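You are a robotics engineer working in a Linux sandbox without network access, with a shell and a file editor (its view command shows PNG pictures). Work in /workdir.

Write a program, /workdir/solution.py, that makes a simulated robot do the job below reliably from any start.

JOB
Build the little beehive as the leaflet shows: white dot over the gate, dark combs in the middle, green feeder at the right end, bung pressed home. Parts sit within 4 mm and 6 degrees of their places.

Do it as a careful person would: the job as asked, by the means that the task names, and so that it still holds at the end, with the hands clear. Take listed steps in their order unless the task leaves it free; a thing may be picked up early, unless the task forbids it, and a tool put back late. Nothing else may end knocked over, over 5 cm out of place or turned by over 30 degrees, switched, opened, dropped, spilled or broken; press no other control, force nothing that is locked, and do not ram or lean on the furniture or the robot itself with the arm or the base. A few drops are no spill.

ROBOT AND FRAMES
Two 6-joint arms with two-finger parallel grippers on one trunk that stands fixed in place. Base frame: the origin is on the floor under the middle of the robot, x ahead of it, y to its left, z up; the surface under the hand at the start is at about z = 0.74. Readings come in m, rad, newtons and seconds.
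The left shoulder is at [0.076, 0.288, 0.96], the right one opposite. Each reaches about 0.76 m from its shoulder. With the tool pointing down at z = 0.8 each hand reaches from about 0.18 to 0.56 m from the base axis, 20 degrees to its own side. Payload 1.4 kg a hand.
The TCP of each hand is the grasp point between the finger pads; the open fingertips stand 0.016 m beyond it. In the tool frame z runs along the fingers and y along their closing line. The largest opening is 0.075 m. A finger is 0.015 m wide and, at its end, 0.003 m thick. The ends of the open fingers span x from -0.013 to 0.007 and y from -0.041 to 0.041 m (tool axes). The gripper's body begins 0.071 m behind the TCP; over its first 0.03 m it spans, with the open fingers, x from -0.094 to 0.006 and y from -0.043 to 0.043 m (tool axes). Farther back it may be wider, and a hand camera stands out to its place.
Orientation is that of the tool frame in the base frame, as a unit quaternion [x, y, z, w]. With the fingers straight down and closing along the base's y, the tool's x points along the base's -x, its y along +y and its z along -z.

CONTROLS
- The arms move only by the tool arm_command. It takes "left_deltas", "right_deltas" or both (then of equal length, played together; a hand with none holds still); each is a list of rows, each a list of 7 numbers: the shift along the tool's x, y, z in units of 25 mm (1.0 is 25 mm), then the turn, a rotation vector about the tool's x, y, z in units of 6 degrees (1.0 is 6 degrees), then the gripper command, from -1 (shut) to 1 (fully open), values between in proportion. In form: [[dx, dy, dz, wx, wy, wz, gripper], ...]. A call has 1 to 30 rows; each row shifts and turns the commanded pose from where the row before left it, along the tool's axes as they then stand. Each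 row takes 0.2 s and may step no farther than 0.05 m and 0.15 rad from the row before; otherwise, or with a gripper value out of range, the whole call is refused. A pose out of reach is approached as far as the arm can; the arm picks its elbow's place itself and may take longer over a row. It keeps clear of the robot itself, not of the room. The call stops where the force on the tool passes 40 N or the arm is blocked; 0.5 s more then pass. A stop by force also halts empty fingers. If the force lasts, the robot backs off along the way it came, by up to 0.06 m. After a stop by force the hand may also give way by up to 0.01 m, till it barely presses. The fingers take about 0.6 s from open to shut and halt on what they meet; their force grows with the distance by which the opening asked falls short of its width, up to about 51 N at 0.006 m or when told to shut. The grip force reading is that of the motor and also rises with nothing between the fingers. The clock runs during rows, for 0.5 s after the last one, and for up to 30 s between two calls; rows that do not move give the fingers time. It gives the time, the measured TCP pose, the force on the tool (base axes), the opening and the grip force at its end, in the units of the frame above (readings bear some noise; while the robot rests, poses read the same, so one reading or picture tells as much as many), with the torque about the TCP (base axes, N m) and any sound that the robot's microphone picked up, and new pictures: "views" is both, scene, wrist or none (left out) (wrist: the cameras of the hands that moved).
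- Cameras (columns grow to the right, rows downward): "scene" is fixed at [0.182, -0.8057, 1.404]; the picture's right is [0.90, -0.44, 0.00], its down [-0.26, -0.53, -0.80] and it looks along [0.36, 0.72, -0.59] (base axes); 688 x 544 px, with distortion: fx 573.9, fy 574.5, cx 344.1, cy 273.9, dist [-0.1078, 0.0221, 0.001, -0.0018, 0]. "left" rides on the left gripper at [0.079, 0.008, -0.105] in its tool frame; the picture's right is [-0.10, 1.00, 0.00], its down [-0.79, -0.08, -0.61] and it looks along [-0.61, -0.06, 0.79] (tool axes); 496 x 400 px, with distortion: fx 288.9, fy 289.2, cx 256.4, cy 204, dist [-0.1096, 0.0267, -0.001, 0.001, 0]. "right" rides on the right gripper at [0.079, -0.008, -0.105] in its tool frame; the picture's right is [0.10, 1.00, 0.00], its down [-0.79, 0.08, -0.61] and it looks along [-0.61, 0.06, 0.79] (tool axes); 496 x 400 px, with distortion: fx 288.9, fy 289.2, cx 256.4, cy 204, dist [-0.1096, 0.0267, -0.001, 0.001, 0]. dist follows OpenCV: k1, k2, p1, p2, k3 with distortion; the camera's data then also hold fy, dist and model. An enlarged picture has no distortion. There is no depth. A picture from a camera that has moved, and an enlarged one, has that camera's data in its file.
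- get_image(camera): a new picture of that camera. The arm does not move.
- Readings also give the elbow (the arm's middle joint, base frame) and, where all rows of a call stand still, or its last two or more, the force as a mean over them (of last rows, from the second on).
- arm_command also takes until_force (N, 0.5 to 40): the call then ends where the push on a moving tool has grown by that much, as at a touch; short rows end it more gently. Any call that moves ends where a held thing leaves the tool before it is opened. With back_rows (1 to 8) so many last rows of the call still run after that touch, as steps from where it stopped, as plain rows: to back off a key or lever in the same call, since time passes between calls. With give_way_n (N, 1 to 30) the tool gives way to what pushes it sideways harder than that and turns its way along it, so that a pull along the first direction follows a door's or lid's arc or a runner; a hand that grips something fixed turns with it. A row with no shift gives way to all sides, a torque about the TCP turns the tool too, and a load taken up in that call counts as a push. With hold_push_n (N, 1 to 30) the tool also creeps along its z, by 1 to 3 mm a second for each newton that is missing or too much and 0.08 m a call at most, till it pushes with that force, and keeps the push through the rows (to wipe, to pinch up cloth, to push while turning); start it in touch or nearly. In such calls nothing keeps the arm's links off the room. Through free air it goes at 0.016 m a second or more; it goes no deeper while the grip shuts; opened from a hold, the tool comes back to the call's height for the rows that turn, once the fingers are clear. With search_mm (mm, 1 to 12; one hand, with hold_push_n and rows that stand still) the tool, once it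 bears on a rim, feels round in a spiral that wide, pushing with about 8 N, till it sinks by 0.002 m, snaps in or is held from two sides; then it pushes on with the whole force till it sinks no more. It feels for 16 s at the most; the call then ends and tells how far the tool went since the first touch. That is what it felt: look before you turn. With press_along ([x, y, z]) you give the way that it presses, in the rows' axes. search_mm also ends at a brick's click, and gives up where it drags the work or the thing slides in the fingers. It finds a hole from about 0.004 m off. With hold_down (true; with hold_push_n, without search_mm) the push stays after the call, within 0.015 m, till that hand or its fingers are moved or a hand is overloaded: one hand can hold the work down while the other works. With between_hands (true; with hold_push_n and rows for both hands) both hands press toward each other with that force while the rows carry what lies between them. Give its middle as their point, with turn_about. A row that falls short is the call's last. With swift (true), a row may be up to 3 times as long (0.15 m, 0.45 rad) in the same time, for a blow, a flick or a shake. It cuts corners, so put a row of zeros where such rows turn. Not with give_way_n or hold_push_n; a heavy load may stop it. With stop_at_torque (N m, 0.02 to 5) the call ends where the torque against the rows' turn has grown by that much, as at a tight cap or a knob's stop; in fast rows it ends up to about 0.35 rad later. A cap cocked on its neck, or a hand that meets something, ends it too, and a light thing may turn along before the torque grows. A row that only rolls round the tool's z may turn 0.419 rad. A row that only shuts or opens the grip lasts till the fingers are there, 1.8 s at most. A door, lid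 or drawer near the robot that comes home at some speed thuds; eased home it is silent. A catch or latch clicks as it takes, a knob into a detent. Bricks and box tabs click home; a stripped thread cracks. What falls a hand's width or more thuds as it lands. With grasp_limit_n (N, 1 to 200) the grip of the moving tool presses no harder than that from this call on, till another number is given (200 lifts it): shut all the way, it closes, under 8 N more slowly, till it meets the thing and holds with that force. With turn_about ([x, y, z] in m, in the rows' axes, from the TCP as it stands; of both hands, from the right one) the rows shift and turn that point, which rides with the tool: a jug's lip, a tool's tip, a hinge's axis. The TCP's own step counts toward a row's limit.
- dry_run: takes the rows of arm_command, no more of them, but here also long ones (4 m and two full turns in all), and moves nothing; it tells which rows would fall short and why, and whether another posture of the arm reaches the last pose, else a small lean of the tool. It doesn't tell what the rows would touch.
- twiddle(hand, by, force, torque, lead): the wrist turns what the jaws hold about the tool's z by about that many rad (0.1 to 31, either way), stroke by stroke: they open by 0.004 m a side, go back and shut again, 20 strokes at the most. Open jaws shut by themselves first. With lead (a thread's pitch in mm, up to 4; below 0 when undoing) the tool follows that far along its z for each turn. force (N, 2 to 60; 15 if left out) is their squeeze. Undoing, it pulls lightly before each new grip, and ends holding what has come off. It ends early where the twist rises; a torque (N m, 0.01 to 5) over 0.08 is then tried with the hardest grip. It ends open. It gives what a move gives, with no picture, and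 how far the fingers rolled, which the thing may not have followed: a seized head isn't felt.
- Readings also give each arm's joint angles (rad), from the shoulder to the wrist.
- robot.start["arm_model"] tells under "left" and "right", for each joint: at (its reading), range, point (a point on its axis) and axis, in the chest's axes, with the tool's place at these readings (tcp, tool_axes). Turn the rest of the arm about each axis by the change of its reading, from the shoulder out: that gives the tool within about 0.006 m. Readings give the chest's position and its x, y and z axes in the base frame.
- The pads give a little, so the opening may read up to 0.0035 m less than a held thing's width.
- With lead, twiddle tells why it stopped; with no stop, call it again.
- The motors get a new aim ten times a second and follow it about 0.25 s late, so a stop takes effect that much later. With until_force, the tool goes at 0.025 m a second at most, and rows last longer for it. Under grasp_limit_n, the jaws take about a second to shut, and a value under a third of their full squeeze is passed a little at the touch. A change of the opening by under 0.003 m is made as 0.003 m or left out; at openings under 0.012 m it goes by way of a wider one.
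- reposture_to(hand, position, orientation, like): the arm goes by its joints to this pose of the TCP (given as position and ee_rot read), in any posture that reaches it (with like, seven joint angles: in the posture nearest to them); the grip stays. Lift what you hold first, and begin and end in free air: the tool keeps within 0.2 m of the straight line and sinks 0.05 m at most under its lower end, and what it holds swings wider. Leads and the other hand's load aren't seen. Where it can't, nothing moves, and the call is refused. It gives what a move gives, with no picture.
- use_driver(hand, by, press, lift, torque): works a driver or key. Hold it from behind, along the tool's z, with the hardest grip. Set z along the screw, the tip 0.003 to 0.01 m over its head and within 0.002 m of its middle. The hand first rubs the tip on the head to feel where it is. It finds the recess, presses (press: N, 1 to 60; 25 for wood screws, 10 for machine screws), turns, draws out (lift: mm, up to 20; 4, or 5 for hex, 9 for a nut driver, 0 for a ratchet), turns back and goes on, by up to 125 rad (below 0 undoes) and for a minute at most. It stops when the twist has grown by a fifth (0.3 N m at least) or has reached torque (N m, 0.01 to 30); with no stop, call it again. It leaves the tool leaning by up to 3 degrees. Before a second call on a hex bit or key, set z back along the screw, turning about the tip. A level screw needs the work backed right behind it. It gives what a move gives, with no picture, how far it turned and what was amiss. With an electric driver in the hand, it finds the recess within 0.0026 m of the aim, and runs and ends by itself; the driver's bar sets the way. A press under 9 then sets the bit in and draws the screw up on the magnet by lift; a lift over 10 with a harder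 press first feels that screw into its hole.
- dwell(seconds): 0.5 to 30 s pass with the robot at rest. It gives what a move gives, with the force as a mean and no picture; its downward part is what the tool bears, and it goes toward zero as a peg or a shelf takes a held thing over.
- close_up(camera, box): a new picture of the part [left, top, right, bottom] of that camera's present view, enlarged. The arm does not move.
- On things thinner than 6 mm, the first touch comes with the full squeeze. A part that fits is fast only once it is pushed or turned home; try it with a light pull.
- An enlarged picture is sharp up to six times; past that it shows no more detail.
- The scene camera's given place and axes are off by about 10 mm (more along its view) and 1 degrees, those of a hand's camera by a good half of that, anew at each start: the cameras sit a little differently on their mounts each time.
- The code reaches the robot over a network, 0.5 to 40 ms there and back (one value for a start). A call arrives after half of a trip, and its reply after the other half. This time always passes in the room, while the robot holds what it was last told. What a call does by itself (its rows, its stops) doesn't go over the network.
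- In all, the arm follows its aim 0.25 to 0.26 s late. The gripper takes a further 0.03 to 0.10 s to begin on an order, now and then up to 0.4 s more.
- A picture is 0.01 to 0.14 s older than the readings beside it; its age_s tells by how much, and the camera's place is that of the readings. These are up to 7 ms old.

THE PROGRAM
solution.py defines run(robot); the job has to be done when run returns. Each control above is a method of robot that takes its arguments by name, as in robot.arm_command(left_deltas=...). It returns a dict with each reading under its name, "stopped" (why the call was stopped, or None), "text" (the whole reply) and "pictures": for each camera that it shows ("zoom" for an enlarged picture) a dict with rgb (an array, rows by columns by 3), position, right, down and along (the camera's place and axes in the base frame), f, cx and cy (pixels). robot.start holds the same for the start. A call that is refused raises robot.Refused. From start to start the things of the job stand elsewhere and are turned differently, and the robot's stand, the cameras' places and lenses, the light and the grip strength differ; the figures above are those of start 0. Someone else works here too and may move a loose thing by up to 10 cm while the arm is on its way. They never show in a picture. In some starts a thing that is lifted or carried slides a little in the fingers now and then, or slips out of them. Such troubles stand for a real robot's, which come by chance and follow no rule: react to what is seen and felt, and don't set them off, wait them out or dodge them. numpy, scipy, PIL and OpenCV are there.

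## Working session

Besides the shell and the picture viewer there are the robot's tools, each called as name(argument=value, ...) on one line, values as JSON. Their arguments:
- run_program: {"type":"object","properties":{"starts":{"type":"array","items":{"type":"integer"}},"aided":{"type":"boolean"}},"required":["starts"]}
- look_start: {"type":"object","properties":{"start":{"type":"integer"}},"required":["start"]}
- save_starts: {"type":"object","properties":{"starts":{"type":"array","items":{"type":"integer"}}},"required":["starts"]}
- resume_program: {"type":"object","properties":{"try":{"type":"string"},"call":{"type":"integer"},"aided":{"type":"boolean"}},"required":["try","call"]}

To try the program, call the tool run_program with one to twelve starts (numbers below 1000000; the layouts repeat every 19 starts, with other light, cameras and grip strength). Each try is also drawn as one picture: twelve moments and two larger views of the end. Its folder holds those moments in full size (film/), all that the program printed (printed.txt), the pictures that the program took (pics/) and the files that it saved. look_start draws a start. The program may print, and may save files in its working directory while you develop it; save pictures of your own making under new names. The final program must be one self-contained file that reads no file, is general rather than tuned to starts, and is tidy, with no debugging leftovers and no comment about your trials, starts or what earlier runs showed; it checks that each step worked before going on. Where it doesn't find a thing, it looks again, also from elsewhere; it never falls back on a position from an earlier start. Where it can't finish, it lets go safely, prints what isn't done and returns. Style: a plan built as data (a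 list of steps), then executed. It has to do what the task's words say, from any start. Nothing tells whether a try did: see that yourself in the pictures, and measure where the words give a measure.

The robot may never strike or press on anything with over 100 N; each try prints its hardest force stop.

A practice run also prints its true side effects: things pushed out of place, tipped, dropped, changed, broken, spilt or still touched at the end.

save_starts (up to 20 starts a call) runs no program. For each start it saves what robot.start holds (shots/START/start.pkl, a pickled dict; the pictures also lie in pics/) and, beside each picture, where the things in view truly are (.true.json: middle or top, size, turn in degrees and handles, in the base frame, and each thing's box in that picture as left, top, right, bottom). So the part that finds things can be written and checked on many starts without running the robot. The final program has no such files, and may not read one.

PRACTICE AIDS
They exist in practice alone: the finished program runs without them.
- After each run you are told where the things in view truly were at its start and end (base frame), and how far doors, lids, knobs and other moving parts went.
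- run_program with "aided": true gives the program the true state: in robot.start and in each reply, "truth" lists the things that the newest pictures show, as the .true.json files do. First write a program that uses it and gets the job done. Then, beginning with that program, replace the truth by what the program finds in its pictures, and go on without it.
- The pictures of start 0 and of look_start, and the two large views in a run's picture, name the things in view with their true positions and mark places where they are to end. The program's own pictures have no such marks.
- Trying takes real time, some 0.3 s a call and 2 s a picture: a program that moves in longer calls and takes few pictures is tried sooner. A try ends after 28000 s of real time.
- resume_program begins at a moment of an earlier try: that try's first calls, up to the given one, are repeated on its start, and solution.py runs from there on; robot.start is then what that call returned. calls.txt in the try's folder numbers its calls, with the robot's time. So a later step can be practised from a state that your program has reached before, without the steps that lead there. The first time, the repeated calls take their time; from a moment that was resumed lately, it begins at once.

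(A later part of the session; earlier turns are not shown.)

```bash
cd /workdir/dev; cat s3_see.py
```

```text
from s2_shape import *  #dev

# ---------------------------------------------------------------- pictures


class Body:
    """Something with a pose (a part, a piece of the robot, a camera), riding on its parent if it has one."""

    def __init__(self, name, shape=None, local=None, parent=None):
        self.name, self.shape, self.local, self.parent = name, shape, local, parent

    @property
    def T(self):
        return self.local if self.parent is None else self.parent.T @ self.local

    @T.setter
    def T(self, T):
        self.local = T if self.parent is None else inv(self.parent.T) @ T

    def attach(self, parent):
        T = self.T
        self.parent = parent
        self.T = T

    def line(self):
        return [self] + ([] if self.parent is None else self.parent.line())

    def link(self):
        """How the pose follows from the body's share of the filter's state."""
        return np.eye(6)

    def correct(self, change, found):
        self.local = self.local @ nudge(change) if found is None else found


class View:
    """One picture, and the camera that took it."""

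    def __init__(self, picture, camera):
        self.camera = camera
        self.rgb = np.ascontiguousarray(picture["rgb"][..., :3])
        self.size = np.array(self.rgb.shape[1::-1])
        self.f = np.array([picture["f"], picture.get("fy", picture["f"])])
        self.c = np.array([picture["cx"], picture["cy"]])
        self.dist = np.array(picture.get("dist", np.zeros(5)), float)
        self.soft = cv2.GaussianBlur(self.rgb.astype(np.float32), (0, 0), 0.7)

    def project(self, P):
        """Pixels and depths of points in the room."""
        Q = apply(inv(self.camera.T), P)
        z = np.maximum(Q[..., 2], 1e-3)
        x, y = np.clip(Q[..., 0] / z, -9, 9), np.clip(Q[..., 1] / z, -9, 9)
        k1, k2, p1, p2 = self.dist[:4]
        r = x * x + y * y
        k = 1 + k1 * r + k2 * r * r
        u = x * k + 2 * p1 * x * y + p2 * (r + 2 * x * x)
        v = y * k + 2 * p2 * x * y + p1 * (r + 2 * y * y)
        return np.stack([u, v], -1) * self.f + self.c, Q[..., 2]

    def rays(self, uv):
        xy = (np.asarray(uv, float) - self.c) / self.f
        xy = cv2.undistortPoints(xy.reshape(-1, 1, 2), np.eye(3), self.dist).reshape(-1, 2)
        return unit(np.c_[xy, np.ones(len(xy))]) @ self.camera.T[:3, :3].T

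    def inside(self, uv, border=2):
        return ((uv >= border) & (uv <= self.size - 1 - border)).all(-1)


# Per material: bounds of log(red/green), log(blue/green) and the brightest channel; usual brightness.
PALETTE = {
    ANY: (-9, 9, -9, 9, 0, 255, 130), TABLE: (0.02, 0.28, -0.32, -0.06, 25, 225, 130),
    PINE: (0.0, 0.34, -0.58, -0.16, 45, 255, 200), BLUE: (-0.65, -0.22, 0.10, 0.5, 20, 255, 170),
    YELLOW: (0.0, 0.32, -1.2, -0.45, 40, 255, 180), RED: (0.7, 1.8, -0.35, 0.15, 40, 255, 100),
    GREEN: (-0.85, -0.2, -0.7, -0.15, 5, 230, 125), DARK: (0.2, 0.62, -0.55, -0.08, 5, 135, 60),
    TEAK: (0.28, 0.62, -0.52, -0.26, 30, 220, 115), WHITE: (-0.08, 0.08, -0.08, 0.08, 110, 255, 250),
    BLACK: (-0.16, 0.08, -0.1, 0.18, 0, 115, 50), WAX: (0.03, 0.45, -1.05, -0.42, 15, 255, 140),
    CORK: (0.1, 0.45, -0.7, -0.25, 30, 230, 130), BAR: (-0.85, 0.62, -0.7, -0.08, 5, 255, 130)}
BOUNDS = np.array([PALETTE[k][:6] for k in range(len(PALETTE))], np.float32)
ALBEDO = np.array([PALETTE[k][6] for k in range(len(PALETTE))], np.float32)


def tones(colour):
    c = np.log(colour + 12)
    return c[..., 0] - c[..., 1], c[..., 2] - c[..., 1], colour.max(-1)


def suits(tone, stuff):
    """How well colours suit a material, from 0 to 1."""
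    bounds, off, hue = BOUNDS[stuff], 0.0, np.maximum(0.07, 7 / (tone[2] + 12))
    for k, slack in enumerate((hue, hue, 25.0)):
        off = off + (np.maximum(np.maximum(bounds[..., 2 * k] - tone[k], tone[k] - bounds[..., 2 * k + 1]), 0) / slack) ** 2
    return np.exp(-off)


def sample(image, uv):
    """Bilinear lookup at pixels of shape (n, m, 2)."""
    uv = uv.astype(np.float32)
    return cv2.remap(image, uv[..., 0], uv[..., 1], cv2.INTER_LINEAR, borderMode=cv2.BORDER_REPLICATE)


def cast(origin, rays, bodies, own=None):
    """Distance, material, normal and body of what each ray meets first; ties go to `own`."""
    n = len(rays)
    best, stuff, normal, who = np.full(n, np.inf), np.full(n, ANY), np.tile(UP, (n, 1)), np.full(n, -1)
    for index, body in enumerate(bodies):
        shape, R = body.shape, body.T[:3, :3]
        o, d = (origin - body.T[:3, 3]) @ R, rays @ R
        with np.errstate(divide="ignore", invalid="ignore"):
            a, b = (shape.lo - 1e-4 - o) / d, (shape.hi + 1e-4 - o) / d
        near = np.nonzero(np.maximum(np.minimum(a, b).max(1), 0) < np.maximum(a, b).min(1))[0]
        if len(near):
            t, face = shape.hit(o, d[near])
            t = t + (0.0 if own is None or body is own else 0.003)
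            first = t < best[near]
            near, face = near[first], face[first]
            best[near], stuff[near], who[near] = t[first], shape.stuff[face], index
            normal[near] = shape.planes[face, :3] @ R.T
    return best, stuff, normal, who


class Edges:
    """Points on the edges of a body that a view should show, with what lies on either side."""

    def __init__(self, view, body, bodies, pitch=6.0, most=450):
        self.view, self.body = view, body
        shape, R, eye = body.shape, body.T[:3, :3], view.camera.T[:3, 3]
        P = apply(body.T, shape.points)
        facing = np.einsum("nij,nj->ni", shape.normals, (eye - P) @ R) > 0
        smooth = (shape.normals[:, 0] * shape.normals[:, 1]).sum(1) > 0.9
        uv, z = view.project(P)
        i = np.nonzero(facing.any(1) & ~(smooth & facing.all(1)) & (z > 0.02) & view.inside(uv, 4))[0]
        step = view.project(P[i] + 1e-4 * shape.tangent[i] @ R.T)[0] - uv[i]
        pixels = np.linalg.norm(step, axis=1) * 1e4
        density = np.minimum(pixels * shape.spacing / pitch, 1.0) * (shape.to_end[i] * pixels > 1.5)
        density *= min(1.0, 2.0 * most / max(density.sum(), 1))
        chosen = np.diff(np.floor(np.cumsum(density) + 0.5), prepend=0) > 0
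        i, tangent = i[chosen], unit(step[chosen])
        normal = np.c_[tangent[:, 1], -tangent[:, 0]]
        ray = P[i] - eye
        reach = np.linalg.norm(ray, axis=1)
        aside = 4e-5 * unit(np.cross(shape.tangent[i] @ R.T, ray))
        aside *= np.sign(((view.project(P[i] + aside)[0] - uv[i]) * normal).sum(1))[:, None]
        t, stuff, face, who = (a.reshape(2, len(i), *a.shape[1:]) for a in
                               cast(eye, unit(np.vstack([ray - aside, ray + aside])), bodies, body))
        on = np.abs(t - reach) < 0.0008
        real = (stuff[0] != stuff[1]) | ((face[0] * face[1]).sum(1) < 0.9) | ~on.all(0)
        seen = on.any(0) & (t.min(0) > reach - 0.0008) & real
        self.index, self.normal, self.uv = i[seen], normal[seen], uv[i[seen]]
        self.points = shape.points[self.index]
        self.stuff, self.face, self.outward = stuff[:, seen], face[:, seen], (1.0 * on[0] - on[1])[seen]
        self.length = (shape.spacing / density[chosen])[seen]
        self.count = len(self.index)

    def match(self, span, keep=5):
        """Finds the likeliest picture edges along each point's normal."""
        view = self.view
        s = np.arange(-span - 3, span + 4)
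        line = self.uv[:, None] + s[None, :, None] * self.normal[:, None]
        along = 1.5 * np.c_[-self.normal[:, 1], self.normal[:, 0]][:, None]
        colour = (sample(view.soft, line - along) + sample(view.soft, line) + sample(view.soft, line + along)) / 3
        slope = np.linalg.norm(colour[:, 2:] - colour[:, :-2], axis=2)
        before, middle, after = slope[:, 1:-3], slope[:, 2:-2], slope[:, 3:-1]
        behind, ahead = (colour[:, :-6] + colour[:, 1:-5]) / 2, (colour[:, 6:] + colour[:, 5:-1]) / 2
        contrast = middle / (np.linalg.norm(colour[:, 3:-3], axis=2) + 40)
        score = contrast ** 2 / (contrast ** 2 + 0.05 ** 2)
        score *= (middle >= before) & (middle > after) & view.inside(line[:, 3:-3], 1)
        score *= self.likeness(behind, ahead)
        place = s[3:-3] + 0.5 * (before - after) / np.minimum(before - 2 * middle + after, -1e-6)
        order = np.argsort(-score, axis=1)[:, :keep]
        self.score = np.take_along_axis(score, order, 1)
        self.place = np.where(self.score > 0, np.take_along_axis(place, order, 1), 0.0)
        self.lit = colour[:, span:span + 7].max((1, 2)) > 45

    def likeness(self, behind, ahead):
        """How well the colours on the two sides suit what should lie there; any background may be in deep shade."""
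        sides = (tones(behind), tones(ahead))
        shade = [np.clip((40 - sides[k][2]) / 12, 0, 0.8) * (self.outward == 2 * k - 1)[:, None] for k in (0, 1)]
        own = [np.maximum(suits(sides[k], self.stuff[k][:, None]), shade[k]) for k in (0, 1)]
        result = np.ones(behind.shape[:2])
        for k in (0, 1):
            other = self.stuff[1 - k]
            same = suits(sides[k], other[:, None]) * (~np.isin(other, (ANY, PINE, TABLE)))[:, None]
            result *= np.where((self.stuff[k] == ANY)[:, None], 1 - 0.8 * same, 0.12 + 0.88 * own[k])
        light = np.log(ALBEDO[self.stuff] * (0.7 + 0.3 * np.clip(self.face[..., 2], 0, 1)))
        expected = np.where((self.stuff == ANY).any(0), 0.0, light[1] - light[0])[:, None]
        wrong = (np.abs(expected) > 0.22) & (expected * (ahead.sum(2) - behind.sum(2)) < 0) & (sum(shade) < 0.4)
        return result * np.where(wrong, 0.15, 1.0)

    def offsets(self):
        """How far each point has moved along its normal since it was matched."""
        uv = self.view.project(apply(self.body.T, self.points))[0]
        return ((uv - self.uv) * self.normal).sum(1)

    def pull(self, sigma):
        """Miss of each point in pixels and its weight, blending the candidates within sigma."""
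        miss = self.place - self.offsets()[:, None]
        w = self.score * np.exp(-0.5 * (miss / sigma) ** 2)
        total = w.sum(1)
        return (w * miss).sum(1) / (total + 1e-9), total / (total + 0.15)

    def gradient(self):
        """Pixels along the normal per metre that each point moves in the room, and the points."""
        P = apply(self.body.T, self.points)
        uv = self.view.project(P[:, None] + 1e-5 * np.vstack([np.zeros(3), np.eye(3)]))[0]
        return ((uv[:, 1:] - uv[:, :1]) * self.normal[:, None]).sum(2) * 1e5, P


def spread(mm, deg):
    """Covariance of a pose in its own axes, from standard deviations."""
    return np.diag(np.r_[np.broadcast_to(mm, 3) / 1000, np.radians(np.broadcast_to(deg, 3))] ** 2)


class Fit:
    """Moves free bodies till the edges of the shown ones lie on the edges in the pictures."""

    def __init__(self, views, shown, bodies, free, cov):
        self.views, self.shown, self.bodies, self.free = views, shown, bodies, free
        self.start = [body.local.copy() for body in free]
        self.root = np.linalg.cholesky(cov + 1e-12 * np.eye(len(cov)))
        self.u, self.H, self.edges = np.zeros(len(cov)), np.eye(len(cov)), []

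    def place(self, u):
        """Sets the free bodies to a deviation from their start, counted in standard deviations."""
        self.u = u
        for body, start, d in zip(self.free, self.start, (self.root @ u).reshape(-1, 6)):
            body.local = start @ nudge(d)

    def collect(self, share, least, most):
        """Matches edges anew, searching that share of the doubt about each body's place in each picture."""
        self.edges = []
        for view in self.views:
            for body in self.shown:
                edges = Edges(view, body, self.bodies)
                if edges.count >= 3:
                    edges.A, edges.scale = self.slopes(edges)
                    doubt = np.percentile(np.linalg.norm(edges.A, axis=1), 75)
                    edges.span = int(max(least, share * min(2.6 * doubt, most)))
                    edges.match(edges.span)
                    self.edges.append(edges)

    def slopes(self, edges):
        """Pixels along each normal per standard deviation of the free bodies, and per metre."""
        g, P = edges.gradient()
        J = np.zeros((edges.count, 6 * len(self.free)))
        riding, looking = edges.body.line(), edges.view.camera.line()
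        for k, body in enumerate(self.free):
            sign = (body in riding) - (body in looking)
            if sign:
                T = body.T
                J[:, 6 * k:6 * k + 6] = sign * np.c_[g @ T[:3, :3], np.cross(P - T[:3, 3], g) @ T[:3, :3]]
        return J @ self.root, np.linalg.norm(g, axis=1)

    def vote(self, rng):
        """Tries many places within the doubt and goes to the one that explains the most edges."""
        A, place, score = (np.vstack([getattr(e, name) for e in self.edges]) for name in ("A", "place", "score"))
        span = np.concatenate([np.full(e.count, e.span) for e in self.edges])
        weight = np.concatenate([np.where(e.stuff[0] != e.stuff[1], 1.0, 0.5) for e in self.edges])
        pick = rng.permutation(len(A))[:500]
        A, place, score, span, weight = A[pick], place[pick], score[pick], span[pick], weight[pick]
        _, size, ways = np.linalg.svd(A, full_matrices=False)
        ways, size = ways[size > 8][:14], size[size > 8][:14]
        if not len(ways):
            return
        A = A @ ways.T

        def rate(U, sigma):
            miss = (place - (U @ A.T)[..., None]).astype(np.float32)
            w = score * np.exp(-0.5 * (miss / sigma[:, None]) ** 2)
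            return w.max(2) @ weight - 0.7 * (U * U).sum(1), miss, w

        U = rng.normal(size=(900, len(ways))) * np.linspace(0, 1.4, 900)[:, None]
        U *= np.minimum(1.0, 0.4 * np.linalg.norm(span) / size)
        U = U[np.argsort(-rate(U, np.maximum(2.0, 0.15 * span))[0])[:30]]
        for share in (0.25, 0.2, 0.15, 0.12, 0.09, 0.07, 0.05, 0.03):
            sigma = np.maximum(1.5, share * span)
            _, miss, w = rate(U, sigma)
            total = w.sum(2)
            miss, w = (w * miss).sum(2) / (total + 1e-9), total / (total + 0.15) * weight / sigma ** 2
            H = (A.T * w[:, None]) @ A + np.eye(len(ways))
            U = U + np.linalg.solve(H, ((w * miss) @ A - U)[..., None])[..., 0]
        self.place(U[rate(U, np.full(len(A), 1.5))[0].argmax()] @ ways)

    def step(self, share):
        """One Gauss-Newton step; candidates count within that share of the searched span.

        Blur and rounded edges let each body look a little swollen or shrunk, which is fitted too.
        """
        H, b = np.eye(len(self.u)), -self.u
        for edges in self.edges:
            sigma = max(1.0, share * edges.span)
            miss, w = edges.pull(sigma)
            w = w * np.minimum(1.0, edges.length / 0.012) / (0.7 * sigma ** 2 + (0.0004 * edges.scale) ** 2)
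            swell = edges.outward * np.hypot(0.12, 0.00015 * edges.scale)
            shared, total = edges.A.T @ (w * swell), 1 + w @ swell ** 2
            H = H + edges.A.T @ (edges.A * w[:, None]) - np.outer(shared, shared) / total
            b = b + edges.A.T @ (w * miss) - shared * (w * swell @ miss) / total
        self.H = H
        self.place(self.u + np.linalg.solve(H, b))

    def run(self, span):
        self.collect(1.0, 5, span)
        if self.edges:
            self.vote(np.random.default_rng(0))
            for share, least, shares in ((0.25, 5, (0.4, 0.3, 0.2, 0.15)), (0.0, 4, (0.3, 0.2, 0.2, 0.2))):
                self.collect(share, least, span)
                for each in shares:
                    self.step(each)
        return self

    def undo(self):
        self.place(0 * self.u)

    def quality(self, body=None, creases=False):
        """The share of the expected outline that was found, and how many points were expected.

        Then the same share for just those edges that tell of the direction in which it is least.
        """
        found, expected = np.zeros((2, 3, 3))
        for edges in self.edges:
            if body in (None, edges.body):
                near = np.abs(edges.place - edges.offsets()[:, None]) < 1.2 + 0.0005 * edges.scale[:, None]
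                across = unit(edges.gradient()[0]) * (((edges.stuff[0] != edges.stuff[1]) | creases) & edges.lit)[:, None]
                found += across.T * np.minimum(1.0, 2 * (edges.score * near).max(1)) @ across
                expected += across.T @ across
        least = np.linalg.eigvals(np.linalg.solve(expected + 4 * np.eye(3), found + 4 * np.eye(3))).real.min()
        return np.trace(found) / max(np.trace(expected), 1.0), round(np.trace(expected)), least


class Belief:
    """A Kalman filter over all that is only roughly known: parts, cameras and the errors of the arms."""

    def __init__(self):
        self.P, self.slots = np.zeros((0, 0)), {}

    def reset(self, body, cov):
        if body not in self.slots:
            self.slots[body] = slice(len(self.P), len(self.P) + len(cov))
            self.P = np.pad(self.P, (0, len(cov)))
        self.fade(body, np.zeros(len(cov)), cov)

    def fade(self, body, keep, cov):
        """Keeps a share of each of a body's errors and adds new doubt."""
        s = self.slots[body]
        self.P[s] *= np.reshape(keep, (-1, 1))
        self.P[:, s] *= keep
        self.P[s, s] += cov

    def links(self, bodies):
        """How the poses of these bodies follow from the filter's state."""
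        G = np.zeros((6 * len(bodies), len(self.P)))
        for k, body in enumerate(bodies):
            G[6 * k:6 * k + 6, self.slots[body]] = body.link()
        return G

    def fit(self, views, shown, bodies, span=56):
        involved = [b for body in shown + [view.camera for view in views] for b in body.line()]
        free = [body for body in self.slots if body in involved]
        G = self.links(free)
        return Fit(views, shown, bodies, free, G @ self.P @ G.T).run(span)

    def absorb(self, fit):
        found = [body.local for body in fit.free]
        fit_u = fit.u
        fit.undo()
        K = np.linalg.solve(fit.root, self.links(fit.free) @ self.P).T
        change = K @ fit_u
        self.P = self.P - K @ (np.eye(len(fit_u)) - np.linalg.inv(fit.H)) @ K.T
        self.P = (self.P + self.P.T) / 2
        for body, s in self.slots.items():
            body.correct(change[s], found[fit.free.index(body)] if body in fit.free else None)
        fit.u = fit_u

    def sway(self, camera, T):
        """How a pose that rides on a camera follows from the filter's state."""
        return np.hstack([adjoint(inv(T) @ body.T) for body in camera.line()]) @ self.links(camera.line())

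    def lean(self, J, miss, cov):
        """Goes part of the way to explain a miss, but is no surer for it."""
        change = self.P @ J.T @ np.linalg.solve(J @ self.P @ J.T + cov, miss)
        for body, s in self.slots.items():
            body.correct(change[s], None)
```

```bash
cd /workdir/dev; cat lab.py; cat lg.sh sr.py st.py build.py ed.py; grep -n "sides\|frames\|FOUND" ../runs/027_start145/log.txt | cut -c1-220 | head -40; grep -n "frames\|FOUND" ../runs/027_start143/log.txt | cut -c1-400
```

```text
# development harness
from s8_job import *
from dv import overlay, wire
import pickle, time, traceback
np.set_printoptions(precision=1,suppress=True,linewidth=200)
MM=np.array([1e3,1e3,1e3,57.3,57.3,57.3])
NM={'hive floor':'floor','hive box':'box','crown board':'crown board','hive roof':'roof','cork bung':'bung','entrance gate':'gate','gate block':'gate block','frame rack':'rack','foundation frame':'foundation','comb frame':'comb','frame feeder':'feeder','leaflet':'leaflet'}
def fm(T): return f'({T[0,3]*1000:.0f},{T[1,3]*1000:.0f},{T[2,3]*1000:.0f},{math.degrees(yaw_of(T)):.0f})'
def show(part,r):
    if r is None: return 'NONE'
    k=part.kind; o=''
    def gr(h,g): return f"{h[0]}{math.degrees(math.acos(-k.G[g][2,2])):.0f}{'s' if k.slide[g] else ''}{np.round(k.G[g][:2,3]*1e3).astype(int)}"
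    for m in r:
        if m[0]=='take': o+=gr(m[1],m[2])+(f'~{math.degrees(m[3]):.0f}' if m[3] else '')
        if m[0]=='put': o+='>'+fm(m[1])
        if m[0]=='pass': o+='='+fm(m[1])+gr(m[2],m[3])
    return o
class Tap:
    """records all calls"""
    def __init__(s,robot): s.r=robot; s.start=robot.start; s.Refused=robot.Refused; s.log=[]; s.n=0; s.truth={}; s.time=0; s.spent=0
    def __getattr__(s,name):
        def f(**k):
            t=time.time(); r=getattr(s.r,name)(**k); s.n+=1; s.time=r.get('time_s',s.time); s.spent+=time.time()-t
            s.log.append((name,k,{a:b for a,b in r.items() if a!='pictures'}))
            odd={a:b for a,b in r.items() if not a.startswith(('left','right','chest','time','truth','text','pictures','taken')) and 'times;' not in a and not a.startswith('stop') and b}
            if odd: s.say('REPLY',odd)
            if r.get('truth'): s.truth=r['truth']
            return r
        return f
class Lab(Builder):
    short=False
    def __init__(s,robot):
        s.f=open('log.txt','w'); s.n=0; s.t0=time.time(); s.tap=Tap(robot); s.tap.say=s.say; super().__init__(s.tap,leaflet_steps())
    def say(s,*a): print(f'[{s.tap.n} {s.tap.time:.0f}s {time.time()-s.t0:.0f}]',*a,file=s.f,flush=True)
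    def note(s,tag,*w):
        if tag=='fit':
            F,views,rated,bad=w
            s.snaps=getattr(s,'snaps',[])+[(s.n+k,v.camera.T,v.camera.name,v.f,v.c,v.dist,[(p.name,p.T) for p in s.parts+s.robot_bodies()]) for k,v in enumerate(views)]
            for v in views: cv2.imwrite(f'r{s.n:03d}.jpg',v.rgb[...,::-1],[1,95]); cv2.imwrite(f'o{s.n:03d}.jpg',overlay(v,F.edges)[...,::-1]); s.n+=1
            moved=[f'{b.name[:4]}{twist(st,b.local)*MM}' for b,st in zip(F.free,F.start) if gap(st,b.local)[0]>.002 or gap(st,b.local)[1]>.025]
            s.say(f'  o{s.n-len(views)}',' '.join(f'{p.name[:3]}:{q:.1f}/{n}/{l:.1f}' for p,(q,n,l) in rated.items() if n>=10 and (l<.45 or isinstance(p.parent,Arm))),*moved,'BAD' if bad else '',*[p.name for p in bad])
        elif tag=='calibrated':
            s.say('FOUND',s.report(s.tap.start.get('truth',[])),'scene',twist(camera_pose(s.tap.start['pictures']['scene']),s.scene.T)*MM)
            if s.short: raise SystemError
        elif tag in('candidate','tried'): s.say(tag,w[0].name,fm(w[0].T),*[f'{x:.2f}' for x in w[1:]])
        elif tag=='route': s.say('ROUTE',w[0].name,fm(w[0].T),show(*w),f'{s.planner.last:.1f}')
        elif len(w)>2 and isinstance(w[-1],Part):
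            s.say(tag,*[x*MM if np.shape(x)==(6,) else x for x in w[:-2]],'| err',s.err(*w[-2:]))
        else: s.say(tag,*[x*MM if isinstance(x,np.ndarray) and x.shape==(6,) else x for x in w])
    def true(s,p):
        c=apply(p.T,p.shape.centre); T=[t for t in s.tap.truth if NM.get(t['name'])==p.name]
        return min(T,key=lambda t:np.linalg.norm(t['centre']-c)) if T else None
    def err(s,p,o):
        a,b=s.true(p),s.true(o)
        if not a or not b: return ''
        d=(apply(p.T,p.shape.centre)-apply(o.T,o.shape.centre))-(np.array(a['centre'])-b['centre'])
        return f"{d@o.T[:3,:3]*1e3} t{a['tilt']}"
    def keep(s):
        d={k:v for k,v in s.__dict__.items() if k not in('f','tap','robot','t0','last','n')}; d['snaps']=[]
        for a in s.arms.values(): a.robot=a.on_reply=None
        pickle.dump(d,open(f'state{s.tap.n}.pkl','wb'))
        for a in s.arms.values(): a.robot,a.on_reply=s.tap,s.on_reply
    @classmethod
    def restore(cls,robot,path):
        s=cls.__new__(cls); s.__dict__.update(pickle.load(open(path,'rb'))); s.f=open('log.txt','w'); s.n=0; s.t0=time.time(); s.robot=s.tap=Tap(robot); s.tap.say=s.say; s.tap.n=int(path.split('state')[-1][:-4])
        for a in s.arms.values(): a.robot,a.on_reply=s.tap,s.on_reply
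        for a in s.arms.values(): a.servo.restart(a.q)
        s.kinds=make_kinds(); s.planner.shunned={}
        for p in s.parts+s.lost:
            p.kind=s.kinds[p.name]; p.shape=p.kind.shape
            for k,v in Part(p.name,p.kind,p.T).__dict__.items(): p.__dict__.setdefault(k,v)
        for old,new in zip(s.steps[::-1],leaflet_steps()[::-1]):
            old.__dict__.update({k:v for k,v in new.__dict__.items() if k not in('part','rounds','failures','accepted','tries','aim_off') or k not in old.__dict__})
        return s
    def from_truth(s):
        for arm in s.arms.values(): s.park(arm)
        v=View(s.picture('scene'),s.scene); T=list(s.tap.truth); have={t['name'] for t in T}; T+=[t for t in s.tap.start['truth'] if t['name'] not in have]
        s.say([t['name'] for t in T])
        for t in sorted(T,key=lambda t:t['name'] not in('frame rack','gate block')):
            if t['name'] in NM:
                n=NM[t['name']]; s.add(n,flat(*t['centre'][:2],t['foot_top_z'][0],math.radians(t['yaw'])),FLAT,s.part('rack') if n in('comb','foundation','feeder') else s.part('gate block') if n=='gate' else None)
        if not any(p.name=='leaflet' for p in s.parts):
            c=Colours(v,s.robot_bodies()).candidates(s.kinds['leaflet'].shape,pose((0,0,.74)),1,np.array([.85,.05]),(.25,.4)); s.add('leaflet',c[0][1],FLAT*400)
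        s.say([p.name for p in s.parts]); s.fit([v]); s.planner.map_table()
    def report(s,truth):
        o=''
        for p in s.parts:
            T=[t for t in truth if NM.get(t['name'])==p.name]
            if T and p.name!='leaflet':
                c=apply(p.T,p.shape.centre); t=min(T,key=lambda t:np.linalg.norm(t['centre']-c))
                o+=f" {p.name[:3]} {np.linalg.norm(c-t['centre'])*1e3:.0f},{math.degrees(wrap(yaw_of(p.T)-math.radians(t['yaw']),2*math.pi/p.kind.turns)):.0f}"+(f'[{p.sureness:.0f}]' if p.sureness<1e9 else '')
        return o+' LOST '*bool(s.lost)+' '.join(p.name for p in s.lost)
    def save(s):
        s.say('robot calls took',round(s.tap.spent)); pickle.dump((s.tap.start,[(n,k,{a:b for a,b in r.items() if a!='pictures'}) for n,k,r in s.tap.log]),open('log.pkl','wb')); pickle.dump(s.snaps,open('snaps.pkl','wb'))
def go(robot,state=None,cls=None):
    cls=cls or Lab
    c=cls.restore(robot,state) if state else cls(robot)
    try:
        c.build(); c.finish(); c.say('END',[s.name for s in c.steps if not c.done(s)])
    except Exception: c.say(traceback.format_exc())
    finally: c.save()
#!/bin/bash
# usage: lg.sh run [from] [to]  -- short log
f=$(ls -d /workdir/runs/$1* | head -1)/log.txt
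awk -v a=${2:-0} -v b=${3:-99999} '{n=substr($1,2)+0; if(n>=a && n<=b) print}' $f | grep -v "^\[[0-9 s]*\]   o" | grep -v "candidate\|tried\|sides\|best of\|^ \[\|] frames\| down \| pressed \| gap \|REPLY .'stop" | cut -c1-150
# sheet of overlays, brightened: run "[n,..]" cols w [raw]
import sys,cv2,glob,numpy as np
sys.path.insert(0,'/workdir/dev')
from sheet import sheet
run=sys.argv[1]; idx=eval(sys.argv[2]); cols=int(sys.argv[3]); w=int(sys.argv[4]); k='r' if len(sys.argv)>5 else 'o'
run=glob.glob(f'/workdir/runs/{run}*')[0]
g=lambda im:(255*(im/255.)**0.55).astype('uint8')
sheet([(i,g(cv2.imread(f'{run}/{k}{i:03d}.jpg'))[...,::-1]) for i in idx if glob.glob(f'{run}/o{i:03d}.jpg')],'/tmp/s.png',cols,w)
# per part: calls, aims, dips, mishaps
import sys,glob,re
for d in sorted(sum([glob.glob('/workdir/runs/'+a+'*') for a in sys.argv[1:]],[])):
    rows=[]; o=''
    for l in open(d+'/log.txt',errors='ignore'):
        m=re.match(r'\[(\d+) (\d+)s \d+\] (\S+) ?(.*)',l)
        if not m:
            if 'Error' in l: o+=' '+l.strip()
            continue
        n,t,tag,rest=m.groups()
        if tag=='ROUTE': rows.append([rest[:4],int(n),0,0,'',re.sub(r'\[[^]]*\]|\([^)]*\)| [\d.]+$','',rest.split(') ',1)[1]).strip()])
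        elif rows and tag=='aimed': rows[-1][2]+=1
        elif rows and tag=='dipped': rows[-1][3]+=1
        elif rows and tag=='MISHAP': rows[-1][4]+=' !'+rest[:60]
        elif tag=='END': o+=f' END {n} calls {t}s '+rest
    print(d.split('/')[-1],o); print('   ','; '.join(f'{r[1]} {r[0]} {r[5]} a{r[2]}d{r[3]}{r[4]}' for r in rows))
import re,sys
HEAD='''"""Builds the beehive: floor, gate, box, combs, foundations, feeder, crown board, bung and roof.

The parts are found by their colours and then tracked by fitting solid models to the edges in the pictures,
which also tells how far off the readings of the soft arms are. The plan is the list in leaflet_steps().
"""
import contextlib
import itertools
import math

import cv2
import numpy as np
from scipy.optimize import linear_sum_assignment
from scipy.spatial import ConvexHull
from scipy.spatial.transform import Rotation
'''
out=HEAD
for f in 's1_kin s2_shape s3_see s4_arm s5_find s6_plan s7_cell s8_job'.split():
    L=[l for l in open(f'/workdir/dev/{f}.py').read().split('\n') if not l.endswith('#dev') and not re.match(r'(import|from) ',l)]
    out+='\n\n'+'\n'.join(L).strip('\n')+'\n'
out=re.sub(r'\n{3,}(    )',r'\n\n\1',out)
out=re.sub(r'\n{4,}','\n\n\n',out).replace('reply = self.reply =','reply =')
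compile(out,'solution.py','exec')
open(sys.argv[1] if len(sys.argv)>1 else '/workdir/solution.py','w').write(out)
print(out.count('\n'),'lines')
def rep(f,a,b,n=1):
    s=open(f).read(); assert s.count(a)==n,(f,s.count(a),a[:70]); open(f,'w').write(s.replace(a,b))
5:[5 18s 22] sides box [127.6 115. ] 12.624114990234375
17:[8 18s 31] frames ['comb', 'foundation', 'foundation', 'feeder', 'comb', 'foundation'] [[9.7 9.7 0.  0.  0.  0. ]
28:[9 18s 35] sides floor [113.2  33.1] 80.12543106079102
48:[29 78s 86] FOUND  box 0,-180[13] roo 1,-0 rac 1,0 com 2,-0 fou 2,0 fou 2,0 fee 2,0 com 1,0 fou 2,0 flo 0,0[80] cro 1,0 gat 1,-1 gat 1,-1 bun 1,1 scene [ -1.8 -14.9  18.9   0.   -0.2  -0.3]
48:[15 44s 63] frames ['foundation', 'foundation', 'feeder', 'comb', 'comb', 'foundation'] [[0.1 0.1 5.7 5.7 5.7 1.1]
83:[43 149s 140] FOUND  box 2,-0[18] flo 2,-0[56] cro 2,0 roo 2,-0 rac 2,0 fou 42,0 fou 2,1 fee 42,0 com 42,1 com 2,1 fou 2,0 bun 1,5 gat 1,-0 gat 1,-0 scene [ 4.7 -4.  17.6 -0.8 -0.8  0.5]
```

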